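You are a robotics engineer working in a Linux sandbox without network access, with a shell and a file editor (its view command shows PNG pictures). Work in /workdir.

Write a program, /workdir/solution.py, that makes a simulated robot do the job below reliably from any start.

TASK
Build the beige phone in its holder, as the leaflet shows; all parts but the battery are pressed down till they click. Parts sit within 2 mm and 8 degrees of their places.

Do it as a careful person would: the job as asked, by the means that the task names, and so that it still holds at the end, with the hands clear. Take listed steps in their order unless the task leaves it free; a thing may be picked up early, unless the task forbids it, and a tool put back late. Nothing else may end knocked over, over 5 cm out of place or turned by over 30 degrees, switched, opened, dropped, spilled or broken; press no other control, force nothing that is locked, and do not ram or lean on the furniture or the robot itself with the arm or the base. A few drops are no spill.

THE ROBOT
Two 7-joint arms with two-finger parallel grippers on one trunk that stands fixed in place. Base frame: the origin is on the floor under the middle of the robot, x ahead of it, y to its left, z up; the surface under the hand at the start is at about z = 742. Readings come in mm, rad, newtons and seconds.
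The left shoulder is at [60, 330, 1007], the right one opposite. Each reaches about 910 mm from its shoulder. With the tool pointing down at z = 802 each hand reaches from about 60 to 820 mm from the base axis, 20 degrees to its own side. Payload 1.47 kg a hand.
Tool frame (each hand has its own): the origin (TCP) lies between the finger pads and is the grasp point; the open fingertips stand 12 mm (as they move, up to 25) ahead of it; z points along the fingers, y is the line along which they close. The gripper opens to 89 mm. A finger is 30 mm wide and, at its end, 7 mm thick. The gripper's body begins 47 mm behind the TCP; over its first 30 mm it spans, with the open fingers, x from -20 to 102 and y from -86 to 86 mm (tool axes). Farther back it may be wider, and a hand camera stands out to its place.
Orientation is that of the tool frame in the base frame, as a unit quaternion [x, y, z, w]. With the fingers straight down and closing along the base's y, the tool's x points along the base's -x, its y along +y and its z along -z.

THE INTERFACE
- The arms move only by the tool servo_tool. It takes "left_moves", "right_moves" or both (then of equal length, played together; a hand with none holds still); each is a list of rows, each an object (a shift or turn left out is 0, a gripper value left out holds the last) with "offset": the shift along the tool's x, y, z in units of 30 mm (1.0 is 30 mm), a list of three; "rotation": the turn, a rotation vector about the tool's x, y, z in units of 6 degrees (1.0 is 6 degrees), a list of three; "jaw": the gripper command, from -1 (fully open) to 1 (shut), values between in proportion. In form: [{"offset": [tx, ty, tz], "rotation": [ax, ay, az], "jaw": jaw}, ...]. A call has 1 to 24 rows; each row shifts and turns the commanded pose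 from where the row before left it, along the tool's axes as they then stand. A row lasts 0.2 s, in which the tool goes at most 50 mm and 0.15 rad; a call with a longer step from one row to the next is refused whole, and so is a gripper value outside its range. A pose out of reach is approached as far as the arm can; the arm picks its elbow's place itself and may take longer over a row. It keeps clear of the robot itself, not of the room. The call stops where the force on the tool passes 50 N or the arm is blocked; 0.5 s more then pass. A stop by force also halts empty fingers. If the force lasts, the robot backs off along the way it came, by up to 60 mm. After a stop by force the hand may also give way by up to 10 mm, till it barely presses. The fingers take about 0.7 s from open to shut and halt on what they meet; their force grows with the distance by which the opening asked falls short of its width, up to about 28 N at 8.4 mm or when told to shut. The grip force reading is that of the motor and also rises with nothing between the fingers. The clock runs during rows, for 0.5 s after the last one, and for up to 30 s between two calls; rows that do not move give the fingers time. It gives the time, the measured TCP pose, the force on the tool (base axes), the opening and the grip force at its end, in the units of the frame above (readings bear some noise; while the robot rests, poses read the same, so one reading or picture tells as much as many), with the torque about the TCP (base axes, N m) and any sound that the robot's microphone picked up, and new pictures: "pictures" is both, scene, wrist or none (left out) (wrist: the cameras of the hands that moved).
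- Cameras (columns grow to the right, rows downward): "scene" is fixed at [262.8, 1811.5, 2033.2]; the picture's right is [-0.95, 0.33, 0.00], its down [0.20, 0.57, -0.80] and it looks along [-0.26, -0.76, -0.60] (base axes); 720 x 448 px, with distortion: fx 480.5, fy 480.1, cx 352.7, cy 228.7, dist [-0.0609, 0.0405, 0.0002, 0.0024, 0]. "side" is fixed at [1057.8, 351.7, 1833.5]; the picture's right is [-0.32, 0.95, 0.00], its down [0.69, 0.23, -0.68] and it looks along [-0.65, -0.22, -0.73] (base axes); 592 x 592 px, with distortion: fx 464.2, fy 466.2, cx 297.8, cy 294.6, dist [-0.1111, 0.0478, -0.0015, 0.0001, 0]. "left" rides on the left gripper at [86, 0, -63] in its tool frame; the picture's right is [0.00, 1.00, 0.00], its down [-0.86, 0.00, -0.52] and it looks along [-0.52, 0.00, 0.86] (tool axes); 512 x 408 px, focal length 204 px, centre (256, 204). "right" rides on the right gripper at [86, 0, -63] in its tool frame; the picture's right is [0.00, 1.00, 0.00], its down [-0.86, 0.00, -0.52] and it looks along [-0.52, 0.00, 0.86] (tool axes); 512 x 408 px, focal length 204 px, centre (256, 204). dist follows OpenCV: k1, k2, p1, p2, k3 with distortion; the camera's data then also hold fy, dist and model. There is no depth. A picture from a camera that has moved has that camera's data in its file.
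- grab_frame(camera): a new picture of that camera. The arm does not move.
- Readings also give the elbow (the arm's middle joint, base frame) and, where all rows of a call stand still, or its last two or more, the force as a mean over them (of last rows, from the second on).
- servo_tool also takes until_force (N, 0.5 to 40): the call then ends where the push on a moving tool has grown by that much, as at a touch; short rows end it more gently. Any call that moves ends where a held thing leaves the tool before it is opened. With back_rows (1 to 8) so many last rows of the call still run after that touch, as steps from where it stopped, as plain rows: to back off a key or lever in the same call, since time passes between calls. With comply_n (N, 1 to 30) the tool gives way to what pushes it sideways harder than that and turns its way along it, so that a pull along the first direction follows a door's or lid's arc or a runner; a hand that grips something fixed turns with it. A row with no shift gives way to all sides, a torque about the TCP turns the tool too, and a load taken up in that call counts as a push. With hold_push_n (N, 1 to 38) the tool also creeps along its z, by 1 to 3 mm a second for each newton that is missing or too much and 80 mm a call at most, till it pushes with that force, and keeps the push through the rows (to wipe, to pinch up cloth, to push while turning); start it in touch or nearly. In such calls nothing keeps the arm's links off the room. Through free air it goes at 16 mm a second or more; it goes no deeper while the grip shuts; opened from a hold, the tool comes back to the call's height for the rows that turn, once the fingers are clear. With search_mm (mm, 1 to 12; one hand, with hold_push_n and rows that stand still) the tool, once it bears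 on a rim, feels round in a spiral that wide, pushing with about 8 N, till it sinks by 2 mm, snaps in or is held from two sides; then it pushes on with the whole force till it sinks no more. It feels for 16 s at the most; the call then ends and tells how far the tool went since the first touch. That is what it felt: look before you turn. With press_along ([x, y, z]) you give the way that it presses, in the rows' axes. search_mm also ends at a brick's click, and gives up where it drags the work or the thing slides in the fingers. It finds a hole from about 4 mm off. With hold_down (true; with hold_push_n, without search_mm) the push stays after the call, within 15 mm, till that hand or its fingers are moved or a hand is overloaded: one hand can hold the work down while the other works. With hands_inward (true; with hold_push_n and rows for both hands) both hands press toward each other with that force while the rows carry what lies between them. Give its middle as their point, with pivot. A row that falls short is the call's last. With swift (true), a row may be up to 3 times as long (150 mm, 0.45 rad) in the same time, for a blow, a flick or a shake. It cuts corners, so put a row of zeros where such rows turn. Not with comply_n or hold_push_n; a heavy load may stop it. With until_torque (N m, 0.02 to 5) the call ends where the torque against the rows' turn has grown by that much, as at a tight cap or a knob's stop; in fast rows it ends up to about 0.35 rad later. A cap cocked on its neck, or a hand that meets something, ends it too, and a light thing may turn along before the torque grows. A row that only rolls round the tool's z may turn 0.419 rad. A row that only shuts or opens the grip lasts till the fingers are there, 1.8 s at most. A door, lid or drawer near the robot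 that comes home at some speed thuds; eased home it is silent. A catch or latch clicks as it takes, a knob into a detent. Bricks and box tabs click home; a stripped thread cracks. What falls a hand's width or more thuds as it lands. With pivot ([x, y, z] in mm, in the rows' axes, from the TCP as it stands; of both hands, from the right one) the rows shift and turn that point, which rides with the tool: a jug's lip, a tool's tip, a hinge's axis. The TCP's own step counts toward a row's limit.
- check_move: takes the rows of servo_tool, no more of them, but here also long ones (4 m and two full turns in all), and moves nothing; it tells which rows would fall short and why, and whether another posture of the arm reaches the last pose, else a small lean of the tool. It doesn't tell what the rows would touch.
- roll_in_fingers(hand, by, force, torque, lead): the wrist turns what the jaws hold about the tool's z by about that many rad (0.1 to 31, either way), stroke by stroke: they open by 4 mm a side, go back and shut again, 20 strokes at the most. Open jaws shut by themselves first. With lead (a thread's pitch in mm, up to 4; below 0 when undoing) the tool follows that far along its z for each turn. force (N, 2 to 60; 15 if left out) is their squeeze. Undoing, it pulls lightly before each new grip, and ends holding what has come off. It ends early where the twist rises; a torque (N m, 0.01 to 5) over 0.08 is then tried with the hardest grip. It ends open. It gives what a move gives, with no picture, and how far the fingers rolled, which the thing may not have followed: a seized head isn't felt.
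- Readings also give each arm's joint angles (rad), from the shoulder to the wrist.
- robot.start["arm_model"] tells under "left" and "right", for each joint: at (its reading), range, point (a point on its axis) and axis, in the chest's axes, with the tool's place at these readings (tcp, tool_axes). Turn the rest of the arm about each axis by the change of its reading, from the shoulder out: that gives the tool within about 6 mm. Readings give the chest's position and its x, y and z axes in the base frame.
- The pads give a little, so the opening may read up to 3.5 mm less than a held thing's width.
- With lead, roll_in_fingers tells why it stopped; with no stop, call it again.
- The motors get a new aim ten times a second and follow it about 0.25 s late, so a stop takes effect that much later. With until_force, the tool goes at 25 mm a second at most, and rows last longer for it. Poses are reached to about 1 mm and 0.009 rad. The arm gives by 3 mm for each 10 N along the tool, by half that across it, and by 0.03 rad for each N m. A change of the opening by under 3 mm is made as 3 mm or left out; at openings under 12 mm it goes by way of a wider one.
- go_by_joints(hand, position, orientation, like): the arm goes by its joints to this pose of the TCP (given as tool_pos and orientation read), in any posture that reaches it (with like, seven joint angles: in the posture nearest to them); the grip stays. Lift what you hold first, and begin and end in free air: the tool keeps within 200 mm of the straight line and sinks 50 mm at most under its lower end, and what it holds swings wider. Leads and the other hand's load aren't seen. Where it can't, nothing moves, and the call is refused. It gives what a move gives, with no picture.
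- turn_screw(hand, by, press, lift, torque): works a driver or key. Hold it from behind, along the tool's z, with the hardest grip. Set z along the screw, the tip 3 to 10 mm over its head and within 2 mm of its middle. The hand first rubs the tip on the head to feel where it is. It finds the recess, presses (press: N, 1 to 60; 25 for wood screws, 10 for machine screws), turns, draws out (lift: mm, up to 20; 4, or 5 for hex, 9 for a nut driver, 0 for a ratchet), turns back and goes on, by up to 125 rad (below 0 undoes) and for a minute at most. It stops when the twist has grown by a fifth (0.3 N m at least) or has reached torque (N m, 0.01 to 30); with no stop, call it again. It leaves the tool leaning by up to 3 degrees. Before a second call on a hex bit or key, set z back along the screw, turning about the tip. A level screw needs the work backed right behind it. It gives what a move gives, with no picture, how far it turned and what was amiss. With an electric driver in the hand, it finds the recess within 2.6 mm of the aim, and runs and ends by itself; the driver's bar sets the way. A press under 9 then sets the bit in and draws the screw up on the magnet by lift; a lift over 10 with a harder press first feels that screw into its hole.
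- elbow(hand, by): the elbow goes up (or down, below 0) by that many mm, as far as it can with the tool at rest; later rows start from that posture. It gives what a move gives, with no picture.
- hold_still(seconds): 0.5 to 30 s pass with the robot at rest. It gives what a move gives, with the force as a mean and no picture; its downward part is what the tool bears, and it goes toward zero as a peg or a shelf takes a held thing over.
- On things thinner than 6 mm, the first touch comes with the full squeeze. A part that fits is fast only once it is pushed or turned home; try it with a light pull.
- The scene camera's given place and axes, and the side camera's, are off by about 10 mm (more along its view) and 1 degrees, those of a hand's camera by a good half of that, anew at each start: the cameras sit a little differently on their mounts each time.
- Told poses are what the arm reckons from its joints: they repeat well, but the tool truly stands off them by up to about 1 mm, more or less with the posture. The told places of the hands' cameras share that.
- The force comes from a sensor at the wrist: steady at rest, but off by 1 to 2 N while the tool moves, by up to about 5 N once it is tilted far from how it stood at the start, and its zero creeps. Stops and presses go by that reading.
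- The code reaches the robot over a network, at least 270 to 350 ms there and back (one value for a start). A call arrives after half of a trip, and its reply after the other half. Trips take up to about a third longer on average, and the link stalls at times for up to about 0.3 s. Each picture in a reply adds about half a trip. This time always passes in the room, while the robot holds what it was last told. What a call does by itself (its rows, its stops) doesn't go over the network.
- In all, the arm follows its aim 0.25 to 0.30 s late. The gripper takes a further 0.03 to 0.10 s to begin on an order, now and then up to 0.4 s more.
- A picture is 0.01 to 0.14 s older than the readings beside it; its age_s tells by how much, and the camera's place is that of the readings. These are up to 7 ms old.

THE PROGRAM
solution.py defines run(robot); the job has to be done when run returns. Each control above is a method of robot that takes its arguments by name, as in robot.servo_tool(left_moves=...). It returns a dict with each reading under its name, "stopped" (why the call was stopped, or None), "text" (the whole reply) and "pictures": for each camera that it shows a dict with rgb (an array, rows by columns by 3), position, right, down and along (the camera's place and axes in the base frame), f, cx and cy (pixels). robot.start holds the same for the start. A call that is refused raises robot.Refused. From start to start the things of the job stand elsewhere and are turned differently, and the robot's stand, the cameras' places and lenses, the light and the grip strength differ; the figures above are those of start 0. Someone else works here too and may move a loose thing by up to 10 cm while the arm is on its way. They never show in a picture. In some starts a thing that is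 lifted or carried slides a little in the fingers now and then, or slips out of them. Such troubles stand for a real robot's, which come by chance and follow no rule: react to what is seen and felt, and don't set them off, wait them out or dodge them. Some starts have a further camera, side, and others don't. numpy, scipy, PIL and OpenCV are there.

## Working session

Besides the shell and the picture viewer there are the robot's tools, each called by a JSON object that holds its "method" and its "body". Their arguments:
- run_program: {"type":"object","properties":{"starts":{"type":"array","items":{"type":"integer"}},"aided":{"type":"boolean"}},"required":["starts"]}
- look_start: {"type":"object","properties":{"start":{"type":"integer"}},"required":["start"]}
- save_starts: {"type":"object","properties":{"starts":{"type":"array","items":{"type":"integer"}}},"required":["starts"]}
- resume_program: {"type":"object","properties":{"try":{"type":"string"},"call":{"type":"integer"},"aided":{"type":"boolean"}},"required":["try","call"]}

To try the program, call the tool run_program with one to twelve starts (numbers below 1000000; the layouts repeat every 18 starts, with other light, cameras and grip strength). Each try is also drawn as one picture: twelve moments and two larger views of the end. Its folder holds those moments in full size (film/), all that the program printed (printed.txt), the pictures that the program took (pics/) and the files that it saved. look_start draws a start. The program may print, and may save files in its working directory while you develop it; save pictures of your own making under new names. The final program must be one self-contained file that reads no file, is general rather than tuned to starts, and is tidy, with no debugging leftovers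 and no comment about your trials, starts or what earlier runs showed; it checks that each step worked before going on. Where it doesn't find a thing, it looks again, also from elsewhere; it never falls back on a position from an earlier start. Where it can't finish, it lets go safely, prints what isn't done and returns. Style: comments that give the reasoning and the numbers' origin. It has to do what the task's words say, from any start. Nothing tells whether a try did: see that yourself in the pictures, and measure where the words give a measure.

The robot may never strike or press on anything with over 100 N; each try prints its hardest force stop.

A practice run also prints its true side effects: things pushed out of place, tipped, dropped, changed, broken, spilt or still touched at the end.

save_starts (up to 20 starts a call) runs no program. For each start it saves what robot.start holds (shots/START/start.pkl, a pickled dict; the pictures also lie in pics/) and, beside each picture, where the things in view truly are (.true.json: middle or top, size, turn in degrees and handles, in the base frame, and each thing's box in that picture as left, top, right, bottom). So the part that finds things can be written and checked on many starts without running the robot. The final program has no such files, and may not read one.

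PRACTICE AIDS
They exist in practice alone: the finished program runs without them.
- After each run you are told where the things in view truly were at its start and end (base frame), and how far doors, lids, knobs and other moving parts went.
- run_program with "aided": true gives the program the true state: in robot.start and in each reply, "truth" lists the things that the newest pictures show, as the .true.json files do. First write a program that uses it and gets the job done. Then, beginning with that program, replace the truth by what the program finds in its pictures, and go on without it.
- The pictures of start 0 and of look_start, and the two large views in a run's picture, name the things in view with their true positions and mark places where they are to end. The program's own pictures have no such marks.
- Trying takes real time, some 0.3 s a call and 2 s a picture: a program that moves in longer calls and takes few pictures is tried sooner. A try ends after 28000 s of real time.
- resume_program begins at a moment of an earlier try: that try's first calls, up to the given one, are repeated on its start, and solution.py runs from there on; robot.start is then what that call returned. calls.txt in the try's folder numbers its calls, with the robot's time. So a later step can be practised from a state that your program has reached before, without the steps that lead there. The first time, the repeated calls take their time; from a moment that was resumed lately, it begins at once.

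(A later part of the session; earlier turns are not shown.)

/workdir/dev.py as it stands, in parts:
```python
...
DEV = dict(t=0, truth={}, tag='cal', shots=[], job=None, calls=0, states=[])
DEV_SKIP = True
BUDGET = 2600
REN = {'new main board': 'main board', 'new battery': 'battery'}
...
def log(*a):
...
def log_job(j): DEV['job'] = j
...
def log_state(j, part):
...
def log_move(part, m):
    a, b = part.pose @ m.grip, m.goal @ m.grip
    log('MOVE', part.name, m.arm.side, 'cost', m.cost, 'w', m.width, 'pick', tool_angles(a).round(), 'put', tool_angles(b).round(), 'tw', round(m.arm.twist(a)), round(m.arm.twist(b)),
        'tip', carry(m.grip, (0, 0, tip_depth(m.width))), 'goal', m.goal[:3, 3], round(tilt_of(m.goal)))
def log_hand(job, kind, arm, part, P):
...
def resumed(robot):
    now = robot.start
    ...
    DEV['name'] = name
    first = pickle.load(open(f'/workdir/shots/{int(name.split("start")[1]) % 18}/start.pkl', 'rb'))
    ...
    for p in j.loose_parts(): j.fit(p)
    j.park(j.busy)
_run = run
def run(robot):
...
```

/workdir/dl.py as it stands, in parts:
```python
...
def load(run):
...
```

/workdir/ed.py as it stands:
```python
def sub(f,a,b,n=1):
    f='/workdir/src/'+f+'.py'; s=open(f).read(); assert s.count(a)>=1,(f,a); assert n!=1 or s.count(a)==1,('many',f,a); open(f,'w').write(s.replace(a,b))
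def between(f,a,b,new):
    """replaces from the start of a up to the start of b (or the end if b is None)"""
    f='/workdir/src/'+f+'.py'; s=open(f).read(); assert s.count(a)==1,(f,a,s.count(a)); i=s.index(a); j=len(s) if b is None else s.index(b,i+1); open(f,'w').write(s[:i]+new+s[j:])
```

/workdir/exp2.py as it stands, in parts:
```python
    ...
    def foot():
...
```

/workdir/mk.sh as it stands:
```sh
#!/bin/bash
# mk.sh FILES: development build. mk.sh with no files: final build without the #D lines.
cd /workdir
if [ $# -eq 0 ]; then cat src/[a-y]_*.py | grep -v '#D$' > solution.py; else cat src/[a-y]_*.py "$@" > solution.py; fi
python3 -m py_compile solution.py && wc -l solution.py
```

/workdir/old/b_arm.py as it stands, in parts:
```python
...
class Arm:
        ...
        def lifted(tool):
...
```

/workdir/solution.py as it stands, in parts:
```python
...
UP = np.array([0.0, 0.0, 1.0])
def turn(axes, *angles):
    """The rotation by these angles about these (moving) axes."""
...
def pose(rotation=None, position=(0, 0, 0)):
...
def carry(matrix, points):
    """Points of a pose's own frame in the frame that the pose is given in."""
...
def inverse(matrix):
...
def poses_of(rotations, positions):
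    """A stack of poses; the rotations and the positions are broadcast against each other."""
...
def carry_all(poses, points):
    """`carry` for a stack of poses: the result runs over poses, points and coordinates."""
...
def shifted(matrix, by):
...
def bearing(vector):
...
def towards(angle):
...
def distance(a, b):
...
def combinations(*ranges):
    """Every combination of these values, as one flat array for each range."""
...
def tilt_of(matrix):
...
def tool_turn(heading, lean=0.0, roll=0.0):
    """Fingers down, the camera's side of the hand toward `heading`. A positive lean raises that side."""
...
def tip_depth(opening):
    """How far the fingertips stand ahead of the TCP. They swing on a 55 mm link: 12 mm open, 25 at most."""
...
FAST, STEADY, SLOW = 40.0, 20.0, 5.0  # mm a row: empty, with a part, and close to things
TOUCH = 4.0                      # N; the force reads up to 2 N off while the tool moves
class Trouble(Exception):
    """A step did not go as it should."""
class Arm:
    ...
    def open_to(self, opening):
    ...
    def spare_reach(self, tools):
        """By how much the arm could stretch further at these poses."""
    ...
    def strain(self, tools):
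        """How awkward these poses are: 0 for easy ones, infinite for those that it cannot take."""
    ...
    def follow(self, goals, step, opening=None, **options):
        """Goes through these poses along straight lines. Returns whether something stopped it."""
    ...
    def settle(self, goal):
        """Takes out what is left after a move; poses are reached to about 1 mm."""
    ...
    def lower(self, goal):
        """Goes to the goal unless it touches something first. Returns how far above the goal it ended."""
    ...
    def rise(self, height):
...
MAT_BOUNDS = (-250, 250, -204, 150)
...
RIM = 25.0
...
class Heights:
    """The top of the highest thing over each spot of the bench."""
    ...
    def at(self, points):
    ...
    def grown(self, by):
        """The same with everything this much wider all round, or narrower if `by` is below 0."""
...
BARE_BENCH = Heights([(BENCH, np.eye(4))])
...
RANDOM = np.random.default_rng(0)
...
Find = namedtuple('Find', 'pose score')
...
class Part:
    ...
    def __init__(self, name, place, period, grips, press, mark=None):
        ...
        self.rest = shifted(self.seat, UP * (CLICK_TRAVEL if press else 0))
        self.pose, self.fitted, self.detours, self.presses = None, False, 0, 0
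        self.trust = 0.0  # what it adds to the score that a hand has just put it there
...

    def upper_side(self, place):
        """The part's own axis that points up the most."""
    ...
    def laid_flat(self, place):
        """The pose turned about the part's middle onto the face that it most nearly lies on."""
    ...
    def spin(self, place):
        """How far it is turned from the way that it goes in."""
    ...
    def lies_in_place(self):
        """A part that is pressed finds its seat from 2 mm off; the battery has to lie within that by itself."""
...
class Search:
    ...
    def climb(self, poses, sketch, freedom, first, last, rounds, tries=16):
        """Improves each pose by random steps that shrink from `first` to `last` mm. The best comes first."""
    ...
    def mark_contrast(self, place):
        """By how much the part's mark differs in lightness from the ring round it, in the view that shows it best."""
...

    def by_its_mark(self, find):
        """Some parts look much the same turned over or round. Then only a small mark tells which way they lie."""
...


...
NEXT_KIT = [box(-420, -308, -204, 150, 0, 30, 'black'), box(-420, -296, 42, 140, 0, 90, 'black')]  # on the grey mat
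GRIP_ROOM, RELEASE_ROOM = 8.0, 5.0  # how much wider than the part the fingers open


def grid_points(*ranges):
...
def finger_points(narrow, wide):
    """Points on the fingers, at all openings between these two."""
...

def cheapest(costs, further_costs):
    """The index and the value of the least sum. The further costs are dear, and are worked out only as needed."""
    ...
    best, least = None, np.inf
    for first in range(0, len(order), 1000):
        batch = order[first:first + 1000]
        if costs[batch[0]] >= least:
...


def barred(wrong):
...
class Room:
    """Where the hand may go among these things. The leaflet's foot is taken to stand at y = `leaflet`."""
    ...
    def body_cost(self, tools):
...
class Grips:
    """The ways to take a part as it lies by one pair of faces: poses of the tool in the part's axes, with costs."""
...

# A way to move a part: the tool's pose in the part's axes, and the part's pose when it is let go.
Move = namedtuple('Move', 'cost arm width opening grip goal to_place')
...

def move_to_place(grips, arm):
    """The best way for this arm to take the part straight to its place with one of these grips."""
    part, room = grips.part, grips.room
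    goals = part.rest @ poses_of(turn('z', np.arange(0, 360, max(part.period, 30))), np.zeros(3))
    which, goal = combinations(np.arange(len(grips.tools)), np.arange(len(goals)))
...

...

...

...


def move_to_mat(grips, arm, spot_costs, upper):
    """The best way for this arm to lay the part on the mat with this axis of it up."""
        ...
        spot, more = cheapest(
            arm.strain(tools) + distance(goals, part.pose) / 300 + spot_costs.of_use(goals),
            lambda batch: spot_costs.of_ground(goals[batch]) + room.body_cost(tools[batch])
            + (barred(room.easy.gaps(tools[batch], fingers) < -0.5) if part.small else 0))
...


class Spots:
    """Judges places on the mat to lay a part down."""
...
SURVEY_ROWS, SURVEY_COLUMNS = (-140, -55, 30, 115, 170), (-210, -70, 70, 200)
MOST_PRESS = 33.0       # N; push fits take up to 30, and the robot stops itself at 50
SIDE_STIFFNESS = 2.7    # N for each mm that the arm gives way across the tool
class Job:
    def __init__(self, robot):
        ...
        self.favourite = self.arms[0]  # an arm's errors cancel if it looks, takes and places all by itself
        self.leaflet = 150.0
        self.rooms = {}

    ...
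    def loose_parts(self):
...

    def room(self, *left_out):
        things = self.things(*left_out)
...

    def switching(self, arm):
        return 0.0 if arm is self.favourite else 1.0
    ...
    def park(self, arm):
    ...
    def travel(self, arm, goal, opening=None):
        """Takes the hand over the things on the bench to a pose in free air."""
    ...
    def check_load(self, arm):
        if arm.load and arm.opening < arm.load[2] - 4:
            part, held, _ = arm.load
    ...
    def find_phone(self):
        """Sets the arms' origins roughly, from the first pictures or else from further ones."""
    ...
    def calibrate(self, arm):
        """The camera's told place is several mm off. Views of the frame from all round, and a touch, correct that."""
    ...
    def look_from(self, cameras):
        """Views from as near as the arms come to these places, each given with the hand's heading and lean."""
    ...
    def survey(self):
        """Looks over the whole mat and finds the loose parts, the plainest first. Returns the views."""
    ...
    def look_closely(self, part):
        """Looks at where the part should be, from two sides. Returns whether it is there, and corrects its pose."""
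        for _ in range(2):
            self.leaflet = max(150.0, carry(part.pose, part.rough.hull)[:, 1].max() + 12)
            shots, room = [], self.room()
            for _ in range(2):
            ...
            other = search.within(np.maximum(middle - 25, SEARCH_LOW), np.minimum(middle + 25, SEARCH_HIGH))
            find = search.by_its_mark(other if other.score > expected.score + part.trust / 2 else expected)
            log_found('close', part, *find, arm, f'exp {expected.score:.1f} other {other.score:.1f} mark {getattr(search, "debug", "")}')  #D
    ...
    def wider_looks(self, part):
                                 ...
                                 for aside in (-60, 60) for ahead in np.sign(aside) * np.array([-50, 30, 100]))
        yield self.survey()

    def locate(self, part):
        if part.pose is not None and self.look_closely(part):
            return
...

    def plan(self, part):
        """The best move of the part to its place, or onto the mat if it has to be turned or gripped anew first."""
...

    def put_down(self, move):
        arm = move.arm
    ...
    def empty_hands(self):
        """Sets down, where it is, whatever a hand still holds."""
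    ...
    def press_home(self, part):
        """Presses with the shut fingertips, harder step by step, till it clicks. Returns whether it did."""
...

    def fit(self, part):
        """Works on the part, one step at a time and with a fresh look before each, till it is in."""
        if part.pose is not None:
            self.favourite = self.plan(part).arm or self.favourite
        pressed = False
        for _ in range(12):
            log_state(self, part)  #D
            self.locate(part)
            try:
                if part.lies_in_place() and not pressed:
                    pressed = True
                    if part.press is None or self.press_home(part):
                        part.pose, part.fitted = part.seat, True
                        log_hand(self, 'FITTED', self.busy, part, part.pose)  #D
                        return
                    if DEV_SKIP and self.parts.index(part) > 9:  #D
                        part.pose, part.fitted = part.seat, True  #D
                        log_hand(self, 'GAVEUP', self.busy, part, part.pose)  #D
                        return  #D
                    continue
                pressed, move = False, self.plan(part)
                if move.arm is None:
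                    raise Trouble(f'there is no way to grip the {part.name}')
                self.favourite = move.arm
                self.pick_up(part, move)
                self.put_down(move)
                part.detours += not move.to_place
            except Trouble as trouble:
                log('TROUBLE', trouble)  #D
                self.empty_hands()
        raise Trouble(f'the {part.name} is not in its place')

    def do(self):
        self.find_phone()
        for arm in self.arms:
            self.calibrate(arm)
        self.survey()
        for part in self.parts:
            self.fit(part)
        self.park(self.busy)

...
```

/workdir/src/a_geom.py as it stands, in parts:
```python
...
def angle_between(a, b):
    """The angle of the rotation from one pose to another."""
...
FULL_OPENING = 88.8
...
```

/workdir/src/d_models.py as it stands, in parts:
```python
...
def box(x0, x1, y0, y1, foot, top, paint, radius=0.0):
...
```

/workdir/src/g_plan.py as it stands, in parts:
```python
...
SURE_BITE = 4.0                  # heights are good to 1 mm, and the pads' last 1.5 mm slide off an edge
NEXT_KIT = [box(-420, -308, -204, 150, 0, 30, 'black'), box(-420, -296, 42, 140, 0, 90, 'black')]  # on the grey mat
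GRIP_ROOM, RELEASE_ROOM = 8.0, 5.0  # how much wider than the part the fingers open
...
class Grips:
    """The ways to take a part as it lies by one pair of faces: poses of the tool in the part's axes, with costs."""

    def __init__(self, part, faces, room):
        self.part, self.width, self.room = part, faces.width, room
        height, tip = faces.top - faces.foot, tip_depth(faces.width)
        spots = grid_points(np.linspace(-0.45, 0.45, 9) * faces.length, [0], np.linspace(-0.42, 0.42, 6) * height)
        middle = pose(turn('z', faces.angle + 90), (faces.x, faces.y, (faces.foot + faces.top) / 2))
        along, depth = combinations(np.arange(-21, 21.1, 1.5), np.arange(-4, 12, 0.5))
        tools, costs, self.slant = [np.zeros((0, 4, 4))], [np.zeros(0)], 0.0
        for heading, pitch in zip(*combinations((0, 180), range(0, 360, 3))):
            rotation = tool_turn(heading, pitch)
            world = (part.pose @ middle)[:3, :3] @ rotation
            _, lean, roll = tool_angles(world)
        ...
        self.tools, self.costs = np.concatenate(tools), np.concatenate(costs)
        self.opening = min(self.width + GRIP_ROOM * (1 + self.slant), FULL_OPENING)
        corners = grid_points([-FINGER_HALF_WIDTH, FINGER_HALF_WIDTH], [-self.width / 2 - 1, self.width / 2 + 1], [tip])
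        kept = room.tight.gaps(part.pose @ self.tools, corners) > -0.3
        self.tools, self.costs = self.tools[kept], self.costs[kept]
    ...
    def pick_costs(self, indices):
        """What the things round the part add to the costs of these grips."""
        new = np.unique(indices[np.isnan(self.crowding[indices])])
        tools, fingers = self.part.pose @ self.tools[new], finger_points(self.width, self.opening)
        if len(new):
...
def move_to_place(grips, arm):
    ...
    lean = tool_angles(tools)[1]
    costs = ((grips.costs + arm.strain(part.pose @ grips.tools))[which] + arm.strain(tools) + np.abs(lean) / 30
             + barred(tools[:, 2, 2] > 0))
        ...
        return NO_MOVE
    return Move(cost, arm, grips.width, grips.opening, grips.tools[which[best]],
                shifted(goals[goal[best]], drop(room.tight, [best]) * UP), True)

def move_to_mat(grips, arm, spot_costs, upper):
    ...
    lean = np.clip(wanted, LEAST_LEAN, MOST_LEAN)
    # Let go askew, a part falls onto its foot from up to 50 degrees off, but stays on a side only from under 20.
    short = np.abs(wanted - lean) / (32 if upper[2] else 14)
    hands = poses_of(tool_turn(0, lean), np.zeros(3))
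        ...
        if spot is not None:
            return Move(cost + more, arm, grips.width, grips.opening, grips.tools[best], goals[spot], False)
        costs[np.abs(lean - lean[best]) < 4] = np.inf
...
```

View /workdir/v/a.png

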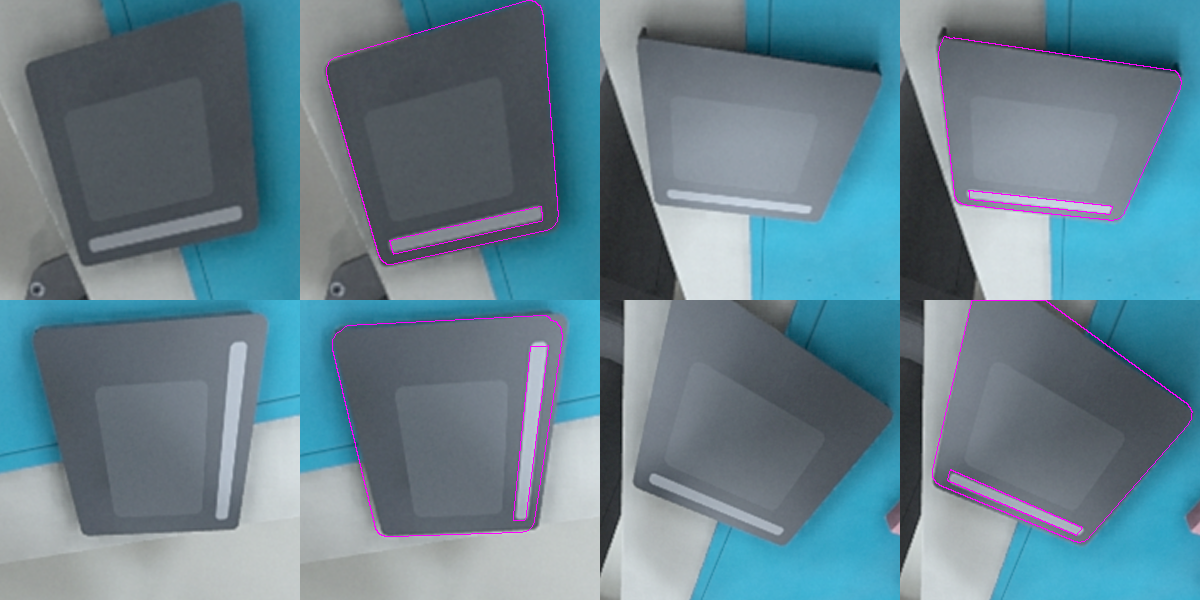

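```bash
cd /workdir; export OMP_NUM_THREADS=1 OPENBLAS_NUM_THREADS=1
python3 - <<'E'
from ed import *
between('f_search',"    def by_its_mark(self",None,'''    def right_way_round(self, find):
        """Parts look much alike turned round or over, and a climb does not get from the one way to the other."""
        part = self.part

        def best_turned(place, axis, *angles):
            twins = place @ pose(None, part.middle) @ poses_of(turn(axis, angles), np.zeros(3)) @ pose(None, -part.middle)
            poses, scores = self.climb(twins, part.finest, self.LEVEL, 0.8, 0.1, 14)
            return Find(poses[0], scores[0])

        if abs(find.pose[2, 2]) < 0.7:
            return find
        if part.period == 360:
            find = best_turned(find.pose, 'z', 0, 90, 180, 270)
        if part.mark:
            twin = best_turned(find.pose, part.mark.axis, 180)
            # No mark in sight speaks for the side that would not show one.
            own, other = (self.mark_contrast(each.pose) if each.pose[2, 2] > 0 else part.mark.least for each in (find, twin))
            self.debug = [round(float(own), 2), round(float(other), 2)]  #D
            if other > own and other >= part.mark.least:
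                return twin
        return find


''')

between('g_plan',"# A way to move a part","def move_to_place",'''# A way to move a part: the tool's pose in the part's axes, and the part's pose at the end. A shove has no width.
Move = namedtuple('Move', 'cost arm width opening grip goal to_place')
NO_MOVE = Move(np.inf, None, None, None, None, None, False)


''')
sub('g_plan','''def move_to_place(grips, arm):
    """The best way for this arm to take the part straight to its place with one of these grips."""
    part, room = grips.part, grips.room
''','''def move_to_place(grips, arm, room):
    """The best way for this arm to take the part straight to its place with one of these grips."""
    part = grips.part
''')
sub('g_plan','''def move_to_mat(grips, arm, spot_costs, upper):''','''def move_to_mat(grips, arm, spots, upper):''')
sub('g_plan','''    part, room = grips.part, grips.room
    ups =''','''    part, room = grips.part, spots.room
    ups =''')
sub('g_plan',"spot_costs.of_use","spots.of_use"); sub('g_plan',"spot_costs.of_ground","spots.of_ground")
between('g_plan',"class Spots:",None,'''def shove(part, arm, spots, room):
    """The best way for this arm to push the part to a good spot with the shut fingertips."""
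    body, fingers = carry(part.pose, part.fine.points), finger_points(0, 0)
    middle, top, lengths = body.mean(0), body[:, 2].max(), np.arange(0, 76, 3)
    # A large part that stands on its side is pushed high up, the way that topples it onto its foot.
    topple = not part.small and tilt_of(part.pose) > 60
    quarter, tilt, height, offset = combinations(range(0, 360, 90), (0, 15, 30, 45), top - np.arange(3, min(top, 20) + 1.1),
                                                 np.array([0, -0.25, 0.25]) * part.size[:2].min())
    best = NO_MOVE
    for way in range(0, 360, 15):
        axes = turn('z', way)  # ahead, aside, up
        path = poses_of(part.pose[:3, :3], part.pose[:3, 3] + lengths[:, None] * axes[:, 0])
        gaps = room.tight.gaps(path, part.rough.hull)
        ends = barred(np.minimum.accumulate(gaps) < min(gaps[0], 0) - 1.2) + lengths / 30
        if topple:
            ends += barred((lengths < 15) | (axes[:, 0] @ part.pose[:3, 2] > -0.8))
        else:
            ends += spots.of_use(path) + np.minimum(spots.of_ground(path), 10) + 5 * (np.abs(path[:, :2, 3] + (0, 25)) > (235, 165)).any(1)
        end = ends.argmin()
        if ends[end] >= best.cost:
            continue
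        # The fingertips trail, and start 4 mm behind whatever of the part is high enough to meet them.
        rotations = turn('y', tilt) @ tool_turn(quarter)
        tips, points = fingers @ rotations.transpose(0, 2, 1), (body - middle * (1, 1, 0)) @ axes
        lift = height - tips[..., 2].min(1)
        front = np.where(tips[..., 2] + lift[:, None] < top, tips[..., 0], -np.inf).max(1)
        abreast = np.abs(points[:, 1] - offset[:, None]) < tips[..., 1].max(1, keepdims=True)
        rear = np.where(abreast & (points[:, 2] > height[:, None] - 1), points[:, 0], 99).min(1)
        bite = np.where(abreast & (points[:, 0] < rear[:, None] + 6), points[:, 2], 0).max(1) - height
        starts = poses_of(axes @ rotations, np.c_[rear - 4 - front, offset, lift] @ axes.T + middle * (1, 1, 0))
        strokes = np.linspace(0, lengths[end] + 4, 3 + end // 2)[:, None] * axes[:, 0]
        costs = (ends[end] + barred(bite < 1.5) + np.abs(np.minimum(bite, 9) - (4.5 if topple else 9)) / 3 + tilt / 20
                 + 1.5 * (offset != 0) + 0.5 * (quarter % 180 == 0)
                 + np.maximum(arm.strain(starts), arm.strain(shifted(starts, strokes[-1]))))
        index, cost = cheapest(costs, lambda batch: np.max(
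            [barred(room.easy.gaps(tools, fingers) < 0.7) + room.body_cost(tools)
             for tools in (shifted(starts[batch], stroke) for stroke in strokes)], 0), 20)
        if cost < best.cost:
            goal = shifted(part.pose, strokes[-1])
            best = Move(cost, arm, None, 0, inverse(part.pose) @ starts[index], goal, False)
    return best


class Spots:
    """Judges places on the mat to leave a part, if need be well away from something."""

    def __init__(self, part, arms, room, others, away_from=None):
        self.part, self.arms, self.room, self.away_from = part, arms, room, away_from
        # Other parts are drawn raised, so that they can be told from the pads.
        self.ground = Heights([(prisms, shifted(place, 20 * UP)) for prisms, place in others], BARE_BENCH).grown(6)
        reach = [arm.spare_reach(pose(tool_turn(0), part.rest[:3, 3])) for arm in arms]
        self.fitters = [arm for arm, spare in zip(arms, reach) if spare >= min(max(reach), 10)]
        margin = 16 if part.small else 4  # room for the fingers when it is taken up again
        self.footprint = grid_points(*[np.linspace(-1, 1, int(size / 8) + 5) * (size / 2 + margin) for size in part.size[:2]], [0])

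    def righting_grips(self, goals):
        """For a part on its side, the tool's pose that starts the quarter turn onto its foot; else None."""
        if self.part.small and not self.part.upper_side(goals[0])[2]:
            return poses_of(tool_turn(bearing(goals[:, :3, 2]), -15), goals[:, :3, 3] + 25 * UP)

    def of_use(self, goals):
        """The next step should be easy: righting it, or taking it to its place."""
        tools = self.righting_grips(goals)
        if tools is None:
            spare = np.max([arm.spare_reach(poses_of(tool_turn(0), goals[:, :3, 3])) for arm in self.fitters], 0)
            costs = np.maximum(40 - spare, 0) / 15 + np.abs(self.part.spin(goals)) / 120
        else:
            costs = np.min([np.minimum(arm.strain(tools), 8) for arm in self.arms], 0)
        if self.away_from:
            wanted = 20 if self.away_from is self.part else (self.away_from.size.max() + self.part.size.max()) / 2 + 25
            costs += np.maximum(wanted - distance(goals, self.away_from.pose), 0)
        return costs

    def of_ground(self, goals):
        """Bare mat is best; a large part may also lie on pads."""
        flat = poses_of(turn('z', bearing(goals[:, :3, 0])), goals[:, :3, :3] @ self.part.middle + goals[:, :3, 3])
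        under, tools = self.ground.at(carry_all(flat, self.footprint)), self.righting_grips(goals)
        return (barred((under.max(1) > 7.5) | (under.min(1) < 0)) + 4 * (under > 1).mean(1)
                + (under.max(1) > 1) * (5 if self.part.small else 1) + (0 if tools is None else self.room.body_cost(tools)))


''')
sub('g_plan','''def cheapest(costs, further_costs):''','''def cheapest(costs, further_costs, batch_size=1000):''')
sub('g_plan','''    for first in range(0, len(order), 1000):
        batch = order[first:first + 1000]''','''    for first in range(0, len(order), batch_size):
        batch = order[first:first + batch_size]''')
sub('g_plan',"GRIP_ROOM, RELEASE_ROOM = 8.0, 5.0  # how much wider than the part the fingers open",
"""GRIP_ROOM, RELEASE_ROOM = 8.0, 5.0  # how much wider than the part the fingers open
SQUEEZE = 5.0                    # closing this far past its width holds with 17 N; the full 28 N shoots thin parts out""")

# job
sub('h_job',"        self.leaflet = 150.0\n        self.rooms = {}","        self.rooms = {}")
between('h_job',"    def room(self","    def switching",'''    def room(self, *left_out, leaflet=MAT_BOUNDS[3]):
        """The room among the things; unless told otherwise, the leaflet is taken to stand right behind the mat."""
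        things = self.things(*left_out)
        key = (leaflet, *(place.tobytes() for _, place in things))
        if key not in self.rooms:
            self.rooms = {**dict(list(self.rooms.items())[-2:]), key: Room(things, leaflet)}
        return self.rooms[key]

''')
sub('h_job',"        self.leaflet = 150.0\n        stops","        stops")
sub('h_job',"            self.leaflet = max(150.0, carry(part.pose, part.rough.hull)[:, 1].max() + 12)\n","")
sub('h_job',"search.by_its_mark(","search.right_way_round(")
sub('h_job',"arm.opening < arm.load[2] - 4","arm.opening < arm.load[2] - 3")
between('h_job',"    def plan(self","    def put_down",'''    def plan(self, part, clear_of=None):
        """The best move of the part: to its place, or else to where it can be gripped anew, or is clear of another."""
        room = self.room(part)
        # The leaflet cannot stand where the part lies.
        near = self.room(part, leaflet=max(MAT_BOUNDS[3], carry(part.pose, part.rough.hull)[:, 1].max() + 12))
        options = [(grips, arm) for grips in [Grips(part, faces, near) for faces in part.grips] for arm in self.arms]

        def best(moves, extra=0.0):
            move = min(moves, key=lambda each: each.cost + 0.6 * self.switching(each.arm) + part.misses * RANDOM.random())
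            return move._replace(cost=move.cost + extra)

        # Each detour makes the next one dearer, so that it does not go round in circles.
        patience, move = 3 * part.detours, NO_MOVE
        if tilt_of(part.pose) < 14 and not clear_of:
            move = best(move_to_place(*option, room) for option in options)
        if move.cost > 4 + patience:
            spots = Spots(part, self.arms, room, self.things(part), clear_of)
            upper = part.upper_side(part.pose)
            better = [UP] if upper[2] >= 0 else np.rint(towards(np.arange(0, 360, 90)))  # a quarter turn at a time
            detour = best((move_to_mat(*option, spots, side) for option in options for side in better), 3 + patience)
            log('direct', move.cost, 'detour', detour.cost)  #D
            move = best([move, detour])
            if move.cost > 10 + patience:
                spots.away_from = clear_of or part
                others = [shove(part, arm, spots, near) for arm in self.arms]
                others += [move_to_mat(*option, spots, upper) for option in options if upper[2] < 1]
                log('others', [round(float(each.cost), 1) for each in others])  #D
                move = best([move, best(others, 7 + patience)])
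        return move

    def carry_out(self, part, move):
        self.favourite = move.arm
        log_move(part, move)  #D
        if move.width:
            self.pick_up(part, move)
            self.put_down(move)
        else:
            self.push(part, move)
        part.detours += not move.to_place

    def make_room(self, part):
        """Moves away a loose part that crowds this one. Returns whether it did."""
        points = carry(part.pose, part.rough.hull)
        gaps = {other: np.linalg.norm(carry(other.pose, other.fine.points)[:, None] - points, axis=-1).min()
                for other in self.loose_parts() if other is not part and other.pose is not None}
        for other in sorted(gaps, key=gaps.get):
            if gaps[other] < 18 and self.look_closely(other):
                move = self.plan(other, clear_of=part)
                if move.arm:
                    self.carry_out(other, move)
                    other.detours = 0
                    return True
        return False

    def reach_down(self, part, move):
        """Brings the fingers down beside the part. Returns by how much they miss their aim, in the tool's axes."""
        arm, tool = move.arm, part.pose @ move.grip
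        above = shifted(tool, (part.size.min() + 8) * UP)
        self.travel(arm, above, move.opening)
        arm.settle(above)
        if arm.lower(tool) > 2:
            arm.rise(15)
            raise Trouble(f'the fingers met something over the {part.name}')
        arm.settle(tool)
        return (inverse(tool) @ arm.tool)[:3, 3]

    def push(self, part, move):
        arm = move.arm
        self.reach_down(part, move)
        start = arm.tool
        arm.follow([move.goal @ move.grip], SLOW, until_force=2 * TOUCH)
        way = (arm.tool - start)[:3, 3] * (1, 1, 0)
        part.pose, part.trust = shifted(part.pose, way * max(1 - 4 / (np.linalg.norm(way) + 0.1), 0)), 0.0
        arm.follow([shifted(start, 0.9 * way), shifted(start, 0.9 * way + 20 * UP)], SLOW)

    def pick_up(self, part, move):
        arm = move.arm
        miss = self.reach_down(part, move)
        arm.open_to(move.width - SQUEEZE)
        log('  grip', part.name, 'miss', miss, 'width', arm.opening, '/', move.width)  #D
        if not move.width - 2.5 < arm.opening < move.width + 2.5:
            arm.open_to(move.opening)
            arm.rise(15)
            raise Trouble(f'the fingers did not close on the {part.name} as they should')
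        arm.load = (part, shifted(inverse(move.grip), -miss * (1, 0, 1)), arm.opening)
        # A part that lies partly under the frame, or under another part, is drawn out before it is lifted.
        points = carry(part.pose, part.fine.points)
        covered = points[self.room(part).tight.at(points) > points[:, 2].max() + 1]
        if len(covered) and points[:, 2].min() < RIM - 5:
            out = towards(bearing(points.mean(0) - covered.mean(0)))
            log('  draw out', out, np.ptp(covered @ out))  #D
            arm.follow([shifted(arm.tool, out * (np.ptp(covered @ out) + 3) + UP)], SLOW, until_force=2 * TOUCH)
        arm.rise(12)
        self.check_load(arm)

''')
between('h_job',"    def fit(self",None,'''    def fit(self, part):
        """Works on the part, one step at a time and with a fresh look before each, till it is in."""
        if part.pose is not None:
            self.favourite = self.plan(part).arm or self.favourite
        pressed = False
        for _ in range(MOST_STEPS):
            log_state(self, part)  #D
            try:
                self.locate(part)
                if part.lies_in_place() and not pressed:
                    if part.press is None or self.press_home(part):
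                        part.pose, part.fitted = part.seat, True
                        log_hand(self, 'FITTED', self.busy, part, part.pose)  #D
                        return
                    pressed = part.presses % 2 == 0  # after two presses in vain it is put in anew
                    continue
                pressed, move = False, self.plan(part)
                if move.cost > 12 + 3 * part.detours and self.make_room(part):
                    continue
                if move.arm is None:
                    raise Trouble(f'there is no way to grip the {part.name}')
                self.carry_out(part, move)
            except Trouble as trouble:
                log('TROUBLE', trouble)  #D
                self.empty_hands()
                part.misses += 1 if part.pose is not None else 3
                if part.misses > MOST_MISSES:
                    raise
        raise Trouble(f'the {part.name} is not in its place')

    def do(self):
        self.find_phone()
        for arm in self.arms:
            self.calibrate(arm)
        self.survey()
        for part in self.parts:
            self.fit(part)

    def stand_back(self):
        self.empty_hands()
        for arm in list(self.unparked):
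            self.park(arm)


def run(robot):
    job = Job(robot)
    log_job(job)  #D
    try:
        job.do()
    except (Trouble, robot.Refused) as trouble:
        print(f'Stopped because {trouble}. Not fitted:', ', '.join(part.name for part in job.loose_parts()))
    job.stand_back()


''')
sub('h_job',"MOST_PRESS = 33.0 ","MOST_STEPS, MOST_MISSES = 20, 8  # for one part; the worst lie takes six steps if all goes well\nMOST_PRESS = 33.0 ")
sub('e_zparts',"self.pose, self.fitted, self.detours, self.presses = None, False, 0, 0","self.pose, self.fitted = None, False\n        self.detours = self.presses = self.misses = 0")
sub('h_job','''        yield self.survey()
''','''        yield self.survey()
        if part.small:  # dark parts on the holder's plate show only aslant
            yield self.look_from(((x, y, 85), -90 * np.sign(y), -15) for x in (-60, 60) for y in (-130, -30, 30, 130))
''')
E
python3 - <<'E'
s=open('/workdir/dev.py').read()
s=s.replace("carry(m.grip, (0, 0, tip_depth(m.width)))","carry(m.grip, (0, 0, tip_depth(m.width or 0)))").replace("    j.park(j.busy)\n","    j.stand_back()\n").replace("DEV_SKIP = True\n","")
open('/workdir/dev.py','w').write(s)
E
cat > fake.py <<'E'
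"""Offline check of the planner: parts at the poses found in run 009, no pictures."""
import pickle,sys,time,glob
exec(compile(open('/workdir/solution.py').read(),'solution.py','exec'))
cv2.setNumThreads(1)
class R:
    class Refused(Exception): pass
def bare(s):
    R.start=pickle.load(open(f'shots/{s}/start.pkl','rb')); job=Job(R); log_job(job)
    ph=pickle.load(open('v/phones.pkl','rb'))[s]
    for a in job.arms: a.origin=shifted(ph,-25*UP)
    return job
def setup(s):
    job=bare(s)
    cl={**{n:(P,) for n,P in pickle.load(open(f'v/known{s}.pkl','rb')).items()},**pickle.load(open(f'v/close{s}.pkl','rb'))}
    for p in job.parts: p.pose=cl[p.name][0]
    if s==4: p=job.parts[2]; p.pose=pose(turn('z',-46),(-48.5,-147.2,0))
    if s==7: job.parts[2].pose=pose(turn('z',12),(38.9,39.5,8))
    return job
def drop(job,p,P):
    """crude rest pose: lowest centre over small tilts"""
    H=Heights(job.things(p),BARE_BENCH); c=carry(P,p.middle); pts=p.fine.hull
    def seat(Rs):
        Q=poses_of(Rs,c-Rs@p.middle); return shifted(Q,-H.gaps(Q,pts)[:,None]*UP)
    best=seat(np.array([P[:3,:3],p.laid_flat(P)[:3,:3]])); best=best[(best[:,:3,:3]@p.middle+best[:,:3,3])[:,2].argmin()]
    for st in np.geomspace(.12,.01,14):
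        Q=np.r_[best[None],seat(Rotation.from_rotvec(RANDOM.normal(size=(24,3))*st*(1,1,0)).as_matrix()@best[:3,:3])]
        h=(Q[:,:3,:3]@p.middle+Q[:,:3,3])[:,2]; h[0]-=.01; best=Q[h.argmin()]
    return best
def play(job,quiet=False):
    out=[]
    def do(p,m):
        if not quiet: log_move(p,m)
        if not m.to_place:
            G=m.goal
            if m.width is None and not p.small and tilt_of(G)>60: G=pose(turn('z',bearing(G[:3,1])-90),G[:3,3])
            p.pose=drop(job,p,p.laid_flat(G) if m.width else G); p.detours+=1
        hist.append(('P' if m.to_place else 'M' if m.width else 'S')+f'{m.cost:.0f}'+('' if p is part else f'({p.name})'))
    job.look_closely=lambda p:True; job.carry_out=do
    for part in job.parts:
        p=part; t0=time.time(); hist=[]; P0=p.pose
        for k in range(9):
            m=job.plan(p)
            if m.cost>12+3*p.detours and job.make_room(p): continue
            if m.arm is None: hist.append('NONE'); break
            do(p,m)
            if m.to_place: break
        else: hist.append('LOOP')
        if len(hist)>1 or not m.to_place or m.cost>5: out.append(f"{p.name} {P0[:3,3].round()} y{bearing(P0[:3,0]):.0f} t{tilt_of(P0):.0f}: {' '.join(hist)} [{time.time()-t0:.0f}s]")
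        p.pose,p.fitted=p.seat,True
    return out
if __name__=='__main__':
  log0=log; log=lambda *a:None
  for s in map(int,sys.argv[1:]):
    print('---',s,*play(setup(s),True),sep='\n  ',flush=True)
E
./mk.sh dev.py; (python3 fake.py 0 1 2 3 4 5 > v/f1.txt 2>&1 & python3 fake.py 6 7 9 12 14 15 > v/f2.txt 2>&1; wait); cat v/f1.txt v/f2.txt | sed 's/  */ /g'
```

```text
1975 solution.py
---
 0
 camera window [ -22. -155. 6.] y180 t44: M5 P1 [0s]
---
 1
 port board [ 91. 152. -0.] y-14 t0: M4 P0 [0s]
 main board [211. 14. 4.] y31 t12: S10 P0 [1s]
 flex cable [-260. 64. -0.] y-9 t0: NONE [0s]
---
 2
 lower cover [-233. 83. -2.] y-167 t12: M18 P1 [0s]
---
 3
 main board [ 82. 147. -0.] y35 t0: P6 [0s]
 front camera [-162. -48. 5.] y-63 t180: M7 M10 M13 M16 M19 M22 M25 M28 M31 LOOP [5s]
 main camera [51. 40. 6.] y108 t59: M4 P1 [0s]
 flex cable [-114. -171. 1.] y21 t22: S19 P2 [1s]
 camera window [ 26. -140. 5.] y3 t16: M5 P1 [0s]
---
 4
 main board [219. 9. 4.] y34 t10: P8 [0s]
 front camera [ -48. -147. 0.] y-46 t0: P8 [0s]
 lower cover [193. -58. 2.] y-16 t16: M4 P1 [0s]
---
 5
 main board [228. 16. -0.] y25 t0: P5 [0s]
 front camera [141. 90. 5.] y-97 t180: M8 M10 M13 M16 M19 M22 M25 M28 M31 LOOP [6s]
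 earpiece [108. -47. 4.] y164 t90: M6 P2 [0s]
---
 6
 main camera [-16. 173. 5.] y-90 t180: M9 M8 P1 [1s]
 speaker box [ 21. -140. 4.] y6 t23: M4 P0 [1s]
---
 7
 front camera [39. 40. 8.] y12 t0: P8 [0s]
 lower cover [ -96. -141. 2.] y-169 t0: M4 P1 [0s]
 back shell [-229. 108. -0.] y175 t0: M6 P0 [1s]
 camera window [ 43. -154. 4.] y-13 t25: M4 P1 [0s]
---
 9
 wide camera [ -4. 103. 6.] y-167 t90: M8 M8 P0 [1s]
 speaker box [103. -71. 4.] y2 t35: M4 P0 [1s]
---
 12
 main board [213. 13. 5.] y-6 t17: M4 P0 [0s]
 main camera [ -99. -167. 4.] y-16 t41: M4 P1 [1s]
 lower cover [-131. -165. 1.] y22 t3: P6 [0s]
---
 14
 main board [179. 137. -0.] y25 t0: P6 [0s]
 front camera [ 74. 144. 6.] y-109 t180: M7 M10 M13 M16 M19 M22 M25 M28 M31 LOOP [6s]
 main camera [-32. 112. 3.] y35 t30: M10 P1 [1s]
 camera window [ -20. -149. 5.] y-170 t29: M5 P1 [0s]
---
 15
 front camera [125. 49. 5.] y-83 t180: M7 M10 M13 M16 M19 M22 M25 M28 M31 LOOP [6s]
 vibration motor [ 189. -205. -0.] y-48 t27: M5 P1 [1s]
 flex cable [-85. -18. -0.] y10 t0: P5 [0s]
 back shell [-194. 66. -0.] y-177 t0: M6 P1 [1s]
 camera window [ -74. -142. 3.] y20 t23: M4 P3 [0s]
```

```bash
cd /workdir; export OMP_NUM_THREADS=1 OPENBLAS_NUM_THREADS=1; cat > t37.py <<'E'
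from fake import *
job=setup(3); job.parts[0].pose=job.parts[0].seat; job.parts[1].pose=job.parts[1].seat; p=job.parts[2]
for k in range(3):
    m=job.plan(p); log_move(p,m); print(p.laid_flat(m.goal)[:3].round(1)); p.pose=drop(job,p,p.laid_flat(m.goal)); print(tilt_of(p.pose))
job=setup(1); p=job.parts[10]
for q in job.parts[:10]: q.pose=q.seat
a=job.arms[0]; print(a.shoulder, p.pose[:3,3], bearing(p.pose[:3,3]-a.shoulder), np.linalg.norm((p.pose[:3,3]-a.shoulder)[:2]), bearing(p.pose[:3,1]))
for q in job.parts[11:]: print(q.name,q.pose[:3,3],bearing(q.pose[:3,0]))
for f in p.grips:
    g=Grips(p,f,job.room(p)); T=p.pose@g.tools; sp=a.spare_reach(T); ok=np.isfinite(a.strain(T)); pc=g.pick_costs(np.arange(len(T)))
    print(len(T),sp.max(),ok.sum(),np.isfinite(pc).sum(),(ok&np.isfinite(pc)).sum(), sp[np.isfinite(pc)].max())
E
python3 t37.py | sed 's/  */ /g'
```

```text
 0 #0 direct inf detour 15.44
 0 #0 others [2.6, inf, 0.1, 9.6, 0.1, inf]
 0 #0 MOVE front camera left cost 7.07 w 8 pick [117. -0. -0.] put [180. -0. -0.] tw -10 54 tip [ 0. -0. 4.8] goal [-140. -50. 5.5] 180
[[ 1. -0. 0. -140. ]
 [ -0. -1. 0. -50. ]
 [ 0. 0. -1. 5.5]]
180.0
 0 #0 direct inf detour 14.5
 0 #0 others [2.4, 11.9, 0.1, inf, 0.1, 2.2]
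 0 #0 MOVE front camera left cost 7.07 w 8 pick [90. -0. -0.] put [180. -0. -0.] tw -36 54 tip [0. 0. 4.8] goal [-155. -35. 5.5] 180
[[ 0. 1. 0. -155. ]
 [ 1. -0. 0. -35. ]
 [ 0. 0. -1. 5.5]]
180.0
 0 #0 direct inf detour 14.51
 0 #0 others [2.4, inf, 0.1, 3.1, 0.1, inf]
 0 #0 MOVE front camera left cost 7.07 w 8 pick [180. -0. -0.] put [180. -0. -0.] tw 54 54 tip [0. 0. 5.2] goal [-140. -50. 5.5] 180
[[ 0. 1. 0. -140. ]
 [ 1. -0. 0. -50. ]
 [ 0. 0. -1. 5.5]]
180.0
[ 284.5 -575. 264.8] [-260.4 64.4 -0.2] 130.43830202427088 840.1618099862766 80.90862431320535
lower cover [ 55.7 -114.3 -2.5] -6.18735815832788
upper cover [-246.4 -181.5 -0.3] -113.22526645149277
back shell [-214.2 -63.4 -0.3] 103.63651951099631
camera window [ -32. -164.6 7.1] -2.9284579963470314Traceback (most recent call last):
  File "/workdir/t37.py", line 11, in <module>
    print(len(T),sp.max(),ok.sum(),np.isfinite(pc).sum(),(ok&np.isfinite(pc)).sum(), sp[np.isfinite(pc)].max())
                                                                                     ~~~~~~~~~~~~~~~~~~~~~~~^^
    return umr_maximum(a, axis, None, out, keepdims, initial, where)
ValueError: zero-size array to reduction operation maximum which has no identity
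```

```bash
cd /workdir; export OMP_NUM_THREADS=1 OPENBLAS_NUM_THREADS=1; python3 - <<'E'
from ed import *
sub('g_plan','''NEXT_KIT = [box(-420, -308, -204, 150, 0, 30, 'black'), box(-420, -296, 42, 140, 0, 90, 'black')]  # on the grey mat''',
'''NEXT_KIT = [box(-420, -312, -204, -85, 0, 26, 'black'), box(-420, -312, -85, 42, 0, 15, 'black'),
            box(-420, -296, 42, 140, 0, 90, 'black')]  # what lies on the grey mat''')
sub('g_plan','''    """The ways to take a part as it lies by one pair of faces: poses of the tool in the part's axes, with costs."""

    def __init__(self, part, faces, room):
        self.part, self.width, self.room = part, faces.width, room
''','''    """The ways to take a part as it lies by one pair of faces: poses of the tool in the part's axes, with costs.

    The fingers may come `askew` to the faces by some degrees; as they close, they turn the part to `self.pose`."""

    def __init__(self, part, faces, room, askew=0):
        self.part, self.width, self.room = part, faces.width, room
        centre = pose(None, carry(part.pose, (faces.x, faces.y, 0)))
        self.pose = centre @ pose(turn('z', askew)) @ inverse(centre) @ part.pose
''')
sub('g_plan',"world = (part.pose @ middle)","world = (self.pose @ middle)")
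sub('g_plan',"self.opening = min(self.width + GRIP_ROOM * (1 + self.slant), FULL_OPENING)","self.opening = min(self.width + GRIP_ROOM * (1 + self.slant) + (self.width / 200 + 0.6) * abs(askew), FULL_OPENING)")
sub('g_plan',"kept = room.tight.gaps(part.pose @ self.tools, corners)","kept = room.tight.gaps(self.pose @ self.tools, corners)")
sub('g_plan',"tools, fingers = self.part.pose @ self.tools[new]","tools, fingers = self.pose @ self.tools[new]")
sub('g_plan',"arm.strain(part.pose @ grips.tools)","arm.strain(grips.pose @ grips.tools)",0)
sub('g_plan','''# A way to move a part: the tool's pose in the part's axes, and the part's pose at the end. A shove has no width.
Move = namedtuple('Move', 'cost arm width opening grip goal to_place')
NO_MOVE = Move(np.inf, None, None, None, None, None, False)''','''# A way to move a part: the tool's pose in the part's axes, and the part's first and last pose. A shove has no width.
Move = namedtuple('Move', 'cost arm width opening grip start goal to_place', defaults=[None] * 7)
NO_MOVE = Move(np.inf)''')
sub('g_plan',"grips.tools[which[best]],\n","grips.tools[which[best]], grips.pose,\n")
sub('g_plan',"grips.tools[best], goals[spot], False)","grips.tools[best], grips.pose, goals[spot], False)")
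sub('g_plan',"starts[index], goal, False)","starts[index], part.pose, goal, False)")
sub('g_plan','''    # Let go askew, a part falls onto its foot from up to 50 degrees off, but stays on a side only from under 20.
    short = np.abs(wanted - lean) / (32 if upper[2] else 14)''','''    # Let go aslant, a part falls onto its foot from up to 50 degrees off, but stays on a side only short of tipping.
    short = np.abs(wanted - lean) / (32 if upper[2] else 0.65 * np.degrees(np.arctan(part.size[2] / part.size[:2].min())))''')
sub('h_job',"arm, tool = move.arm, part.pose @ move.grip","arm, tool = move.arm, move.start @ move.grip")
sub('h_job',"arm.opening < move.width + 2.5:","arm.opening < move.width + 2.5 + angle_between(part.pose, move.start) / 6:")
between('h_job',"        options = [(grips, arm)","    def carry_out",'''        upper, patience = part.upper_side(part.pose), 3 * part.detours  # so that it does not go round in circles

        def options(*askews):
            return [(grips, arm) for grips in [Grips(part, faces, near, askew) for faces in part.grips for askew in askews]
                    for arm in self.arms]

        def best(moves, extra=0.0):
            move = min(moves, key=lambda each: each.cost + 0.6 * self.switching(each.arm) + part.misses * RANDOM.random())
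            return move._replace(cost=move.cost + extra)

        square, move = options(0), NO_MOVE
        if tilt_of(part.pose) < 14 and not clear_of:
            move = best((move_to_place(*option, room) for option in square), 2 * part.misses)
        if move.cost > 4 + patience:
            spots = Spots(part, self.arms, room, self.things(part), clear_of)
            better = [UP] if upper[2] >= 0 else np.rint(towards(np.arange(0, 360, 90)))  # a quarter turn at a time
            detour = best((move_to_mat(*option, spots, side) for option in square for side in better),
                          2 * part.misses + (3 + patience if upper[2] > 0 else 0))
            log('direct', move.cost, 'detour', detour.cost)  #D
            move = best([move, detour])
            if move.cost > 10 + patience:
                spots.away_from = clear_of or part
                others = [shove(part, arm, spots, near) for arm in self.arms]
                others += [move_to_mat(*option, spots, upper) for option in options(-25, 25) + square * (upper[2] < 1)]
                log('others', [round(float(each.cost), 1) for each in others])  #D
                move = best([move, best(others, 9 + patience)])
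        return move

''')
sub('h_job',"square * (upper[2] < 1)","square * bool(upper[2] < 1)")
E
sed -i 's/a, b = part.pose @ m.grip/a, b = m.start @ m.grip/' dev.py
cat > rnd.py <<'E'
from fake import *
import fake
fake.log=lambda *a:None
rng=np.random.default_rng(int(sys.argv[1]))
for it in range(int(sys.argv[2])):
    s=int(rng.integers(18)); job=bare(s)
    for p in sorted(job.parts,key=lambda p:-p.area):
        while True:
            c=np.array([rng.uniform(-250,235),rng.uniform(-195,150),0]); Rr=turn('z',rng.uniform(0,360))
            if p.small and rng.random()<.2: Rr=Rr@[turn('x',180),turn('x',90),turn('y',90)][rng.integers(3)]
            P=pose(Rr,c-Rr@p.middle*(1,1,0)); h=carry(P,p.fine.hull)
            if ((np.abs(h[:,0])<37)&(np.abs(h[:,1])<79)).any() or h[:,1].min()<-222 or h[:,0].max()>270 or h[:,0].min()<-290 or h[:,1].max()>175: continue
            if min(np.linalg.norm((c-a.shoulder)[:2]) for a in job.arms)>845: continue
            H=Heights([(q.prisms,shifted(q.pose,50*UP)) for q in job.parts if q.pose is not None])
            if (H.at(h)>30).mean()>.1*(rng.random()<.3): continue
            P=drop(job,p,P)
            if p.small or tilt_of(P)<40: break
        p.pose=P
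    print('--- it',it,'layout',s,*[o for o in play(job,True) if 'NONE' in o or 'LOOP' in o or 'S' in o or '(' in o or len(o.split(': ')[1].split())>4],sep='\n ',flush=True)
E
./mk.sh dev.py; (python3 fake.py 1 2 3 5 14 15 > v/f1.txt 2>&1 & python3 rnd.py 1 10 > v/f2.txt 2>&1; wait); cat v/f1.txt v/f2.txt | sed 's/  */ /g'
```

```text
1983 solution.py
---
 1
 port board [ 91. 152. -0.] y-14 t0: M4 P0 [0s]
 main board [211. 14. 4.] y31 t12: S12 P0 [1s]
 flex cable [-260. 64. -0.] y-9 t0: M12 P1 [1s]
---
 2
 lower cover [-233. 83. -2.] y-167 t12: M14 P1 [0s]
---
 3
 main board [ 82. 147. -0.] y35 t0: P6 [0s]
 front camera [-162. -48. 5.] y-63 t180: M4 M3 P0 [1s]
 main camera [51. 40. 6.] y108 t59: M1 P1 [0s]
 flex cable [-114. -171. 1.] y21 t22: S21 P2 [1s]
 camera window [ 26. -140. 5.] y3 t16: M5 P1 [0s]
---
 5
 main board [228. 16. -0.] y25 t0: P5 [0s]
 front camera [141. 90. 5.] y-97 t180: M9 M2 P1 [1s]
 earpiece [108. -47. 4.] y164 t90: M3 P2 [0s]
---
 14
 main board [179. 137. -0.] y25 t0: P6 [0s]
 front camera [ 74. 144. 6.] y-109 t180: M5 M2 P0 [1s]
 main camera [-32. 112. 3.] y35 t30: M10 P1 [1s]
 camera window [ -20. -149. 5.] y-170 t29: M5 P1 [0s]
---
 15
 front camera [125. 49. 5.] y-83 t180: M4 M3 P1 [1s]
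 vibration motor [ 189. -205. -0.] y-48 t27: M5 P1 [1s]
 flex cable [-85. -18. -0.] y10 t0: P5 [0s]
 back shell [-194. 66. -0.] y-177 t0: M6 P1 [2s]
 camera window [ -74. -142. 3.] y20 t23: M4 P3 [0s]
--- it
 0
 layout
 8
 earpiece [ 156. -172. 4.] y-63 t90: M5(back shell) M2 P1 [3s]
 lower cover [ 60. 100. 2.] y-145 t16: M5(camera window) M14 P1 [2s]
--- it
 1
 layout
 17
 port board [-137. 95. 4.] y141 t17: M6(headphone socket) M4(main board) S18 P0 [2s]
--- it
 2
 layout
 12
 port board [-219. -163. 5.] y-14 t21: M5(camera window) S12 P0 [2s]
 lower cover [65. 13. 2.] y11 t16: S15 P1 [1s]
--- it
 3
 layout
 3
 vibration motor [-55. -74. 4.] y-9 t180: M11 M11 M4 P1 [2s]
--- it
 4
 layout
 7
--- it
 5
 layout
 11
 port board [153. 114. 0.] y98 t0: M5(battery) S13 S16 S19 S23 S25 M6(camera window) S29 S31 LOOP [6s]
 main board [-206. 93. 0.] y-174 t0: M8(earpiece) M13 P0 [1s]
--- it
 6
 layout
 8
--- it
 7
 layout
 11
 port board [-179. 141. 0.] y96 t0: M8(main camera) NONE [2s]
 main board [193. 140. 0.] y-104 t0: M6(wide camera) S15 S16 S19 S22 S25 M10(headphone socket) M31 P3 [6s]
--- it
 8
 layout
 1
 front camera [-95. 102. 12.] y147 t180: M11 M4 M2 P1 [2s]
 speaker box [ -73. -189. 7.] y157 t162: S24(flex cable) M4 M3 P0 [3s]
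 lower cover [-112. 61. 2.] y-52 t0: M7(camera window) M11 P1 [1s]
--- it
 9
 layout
 3
```

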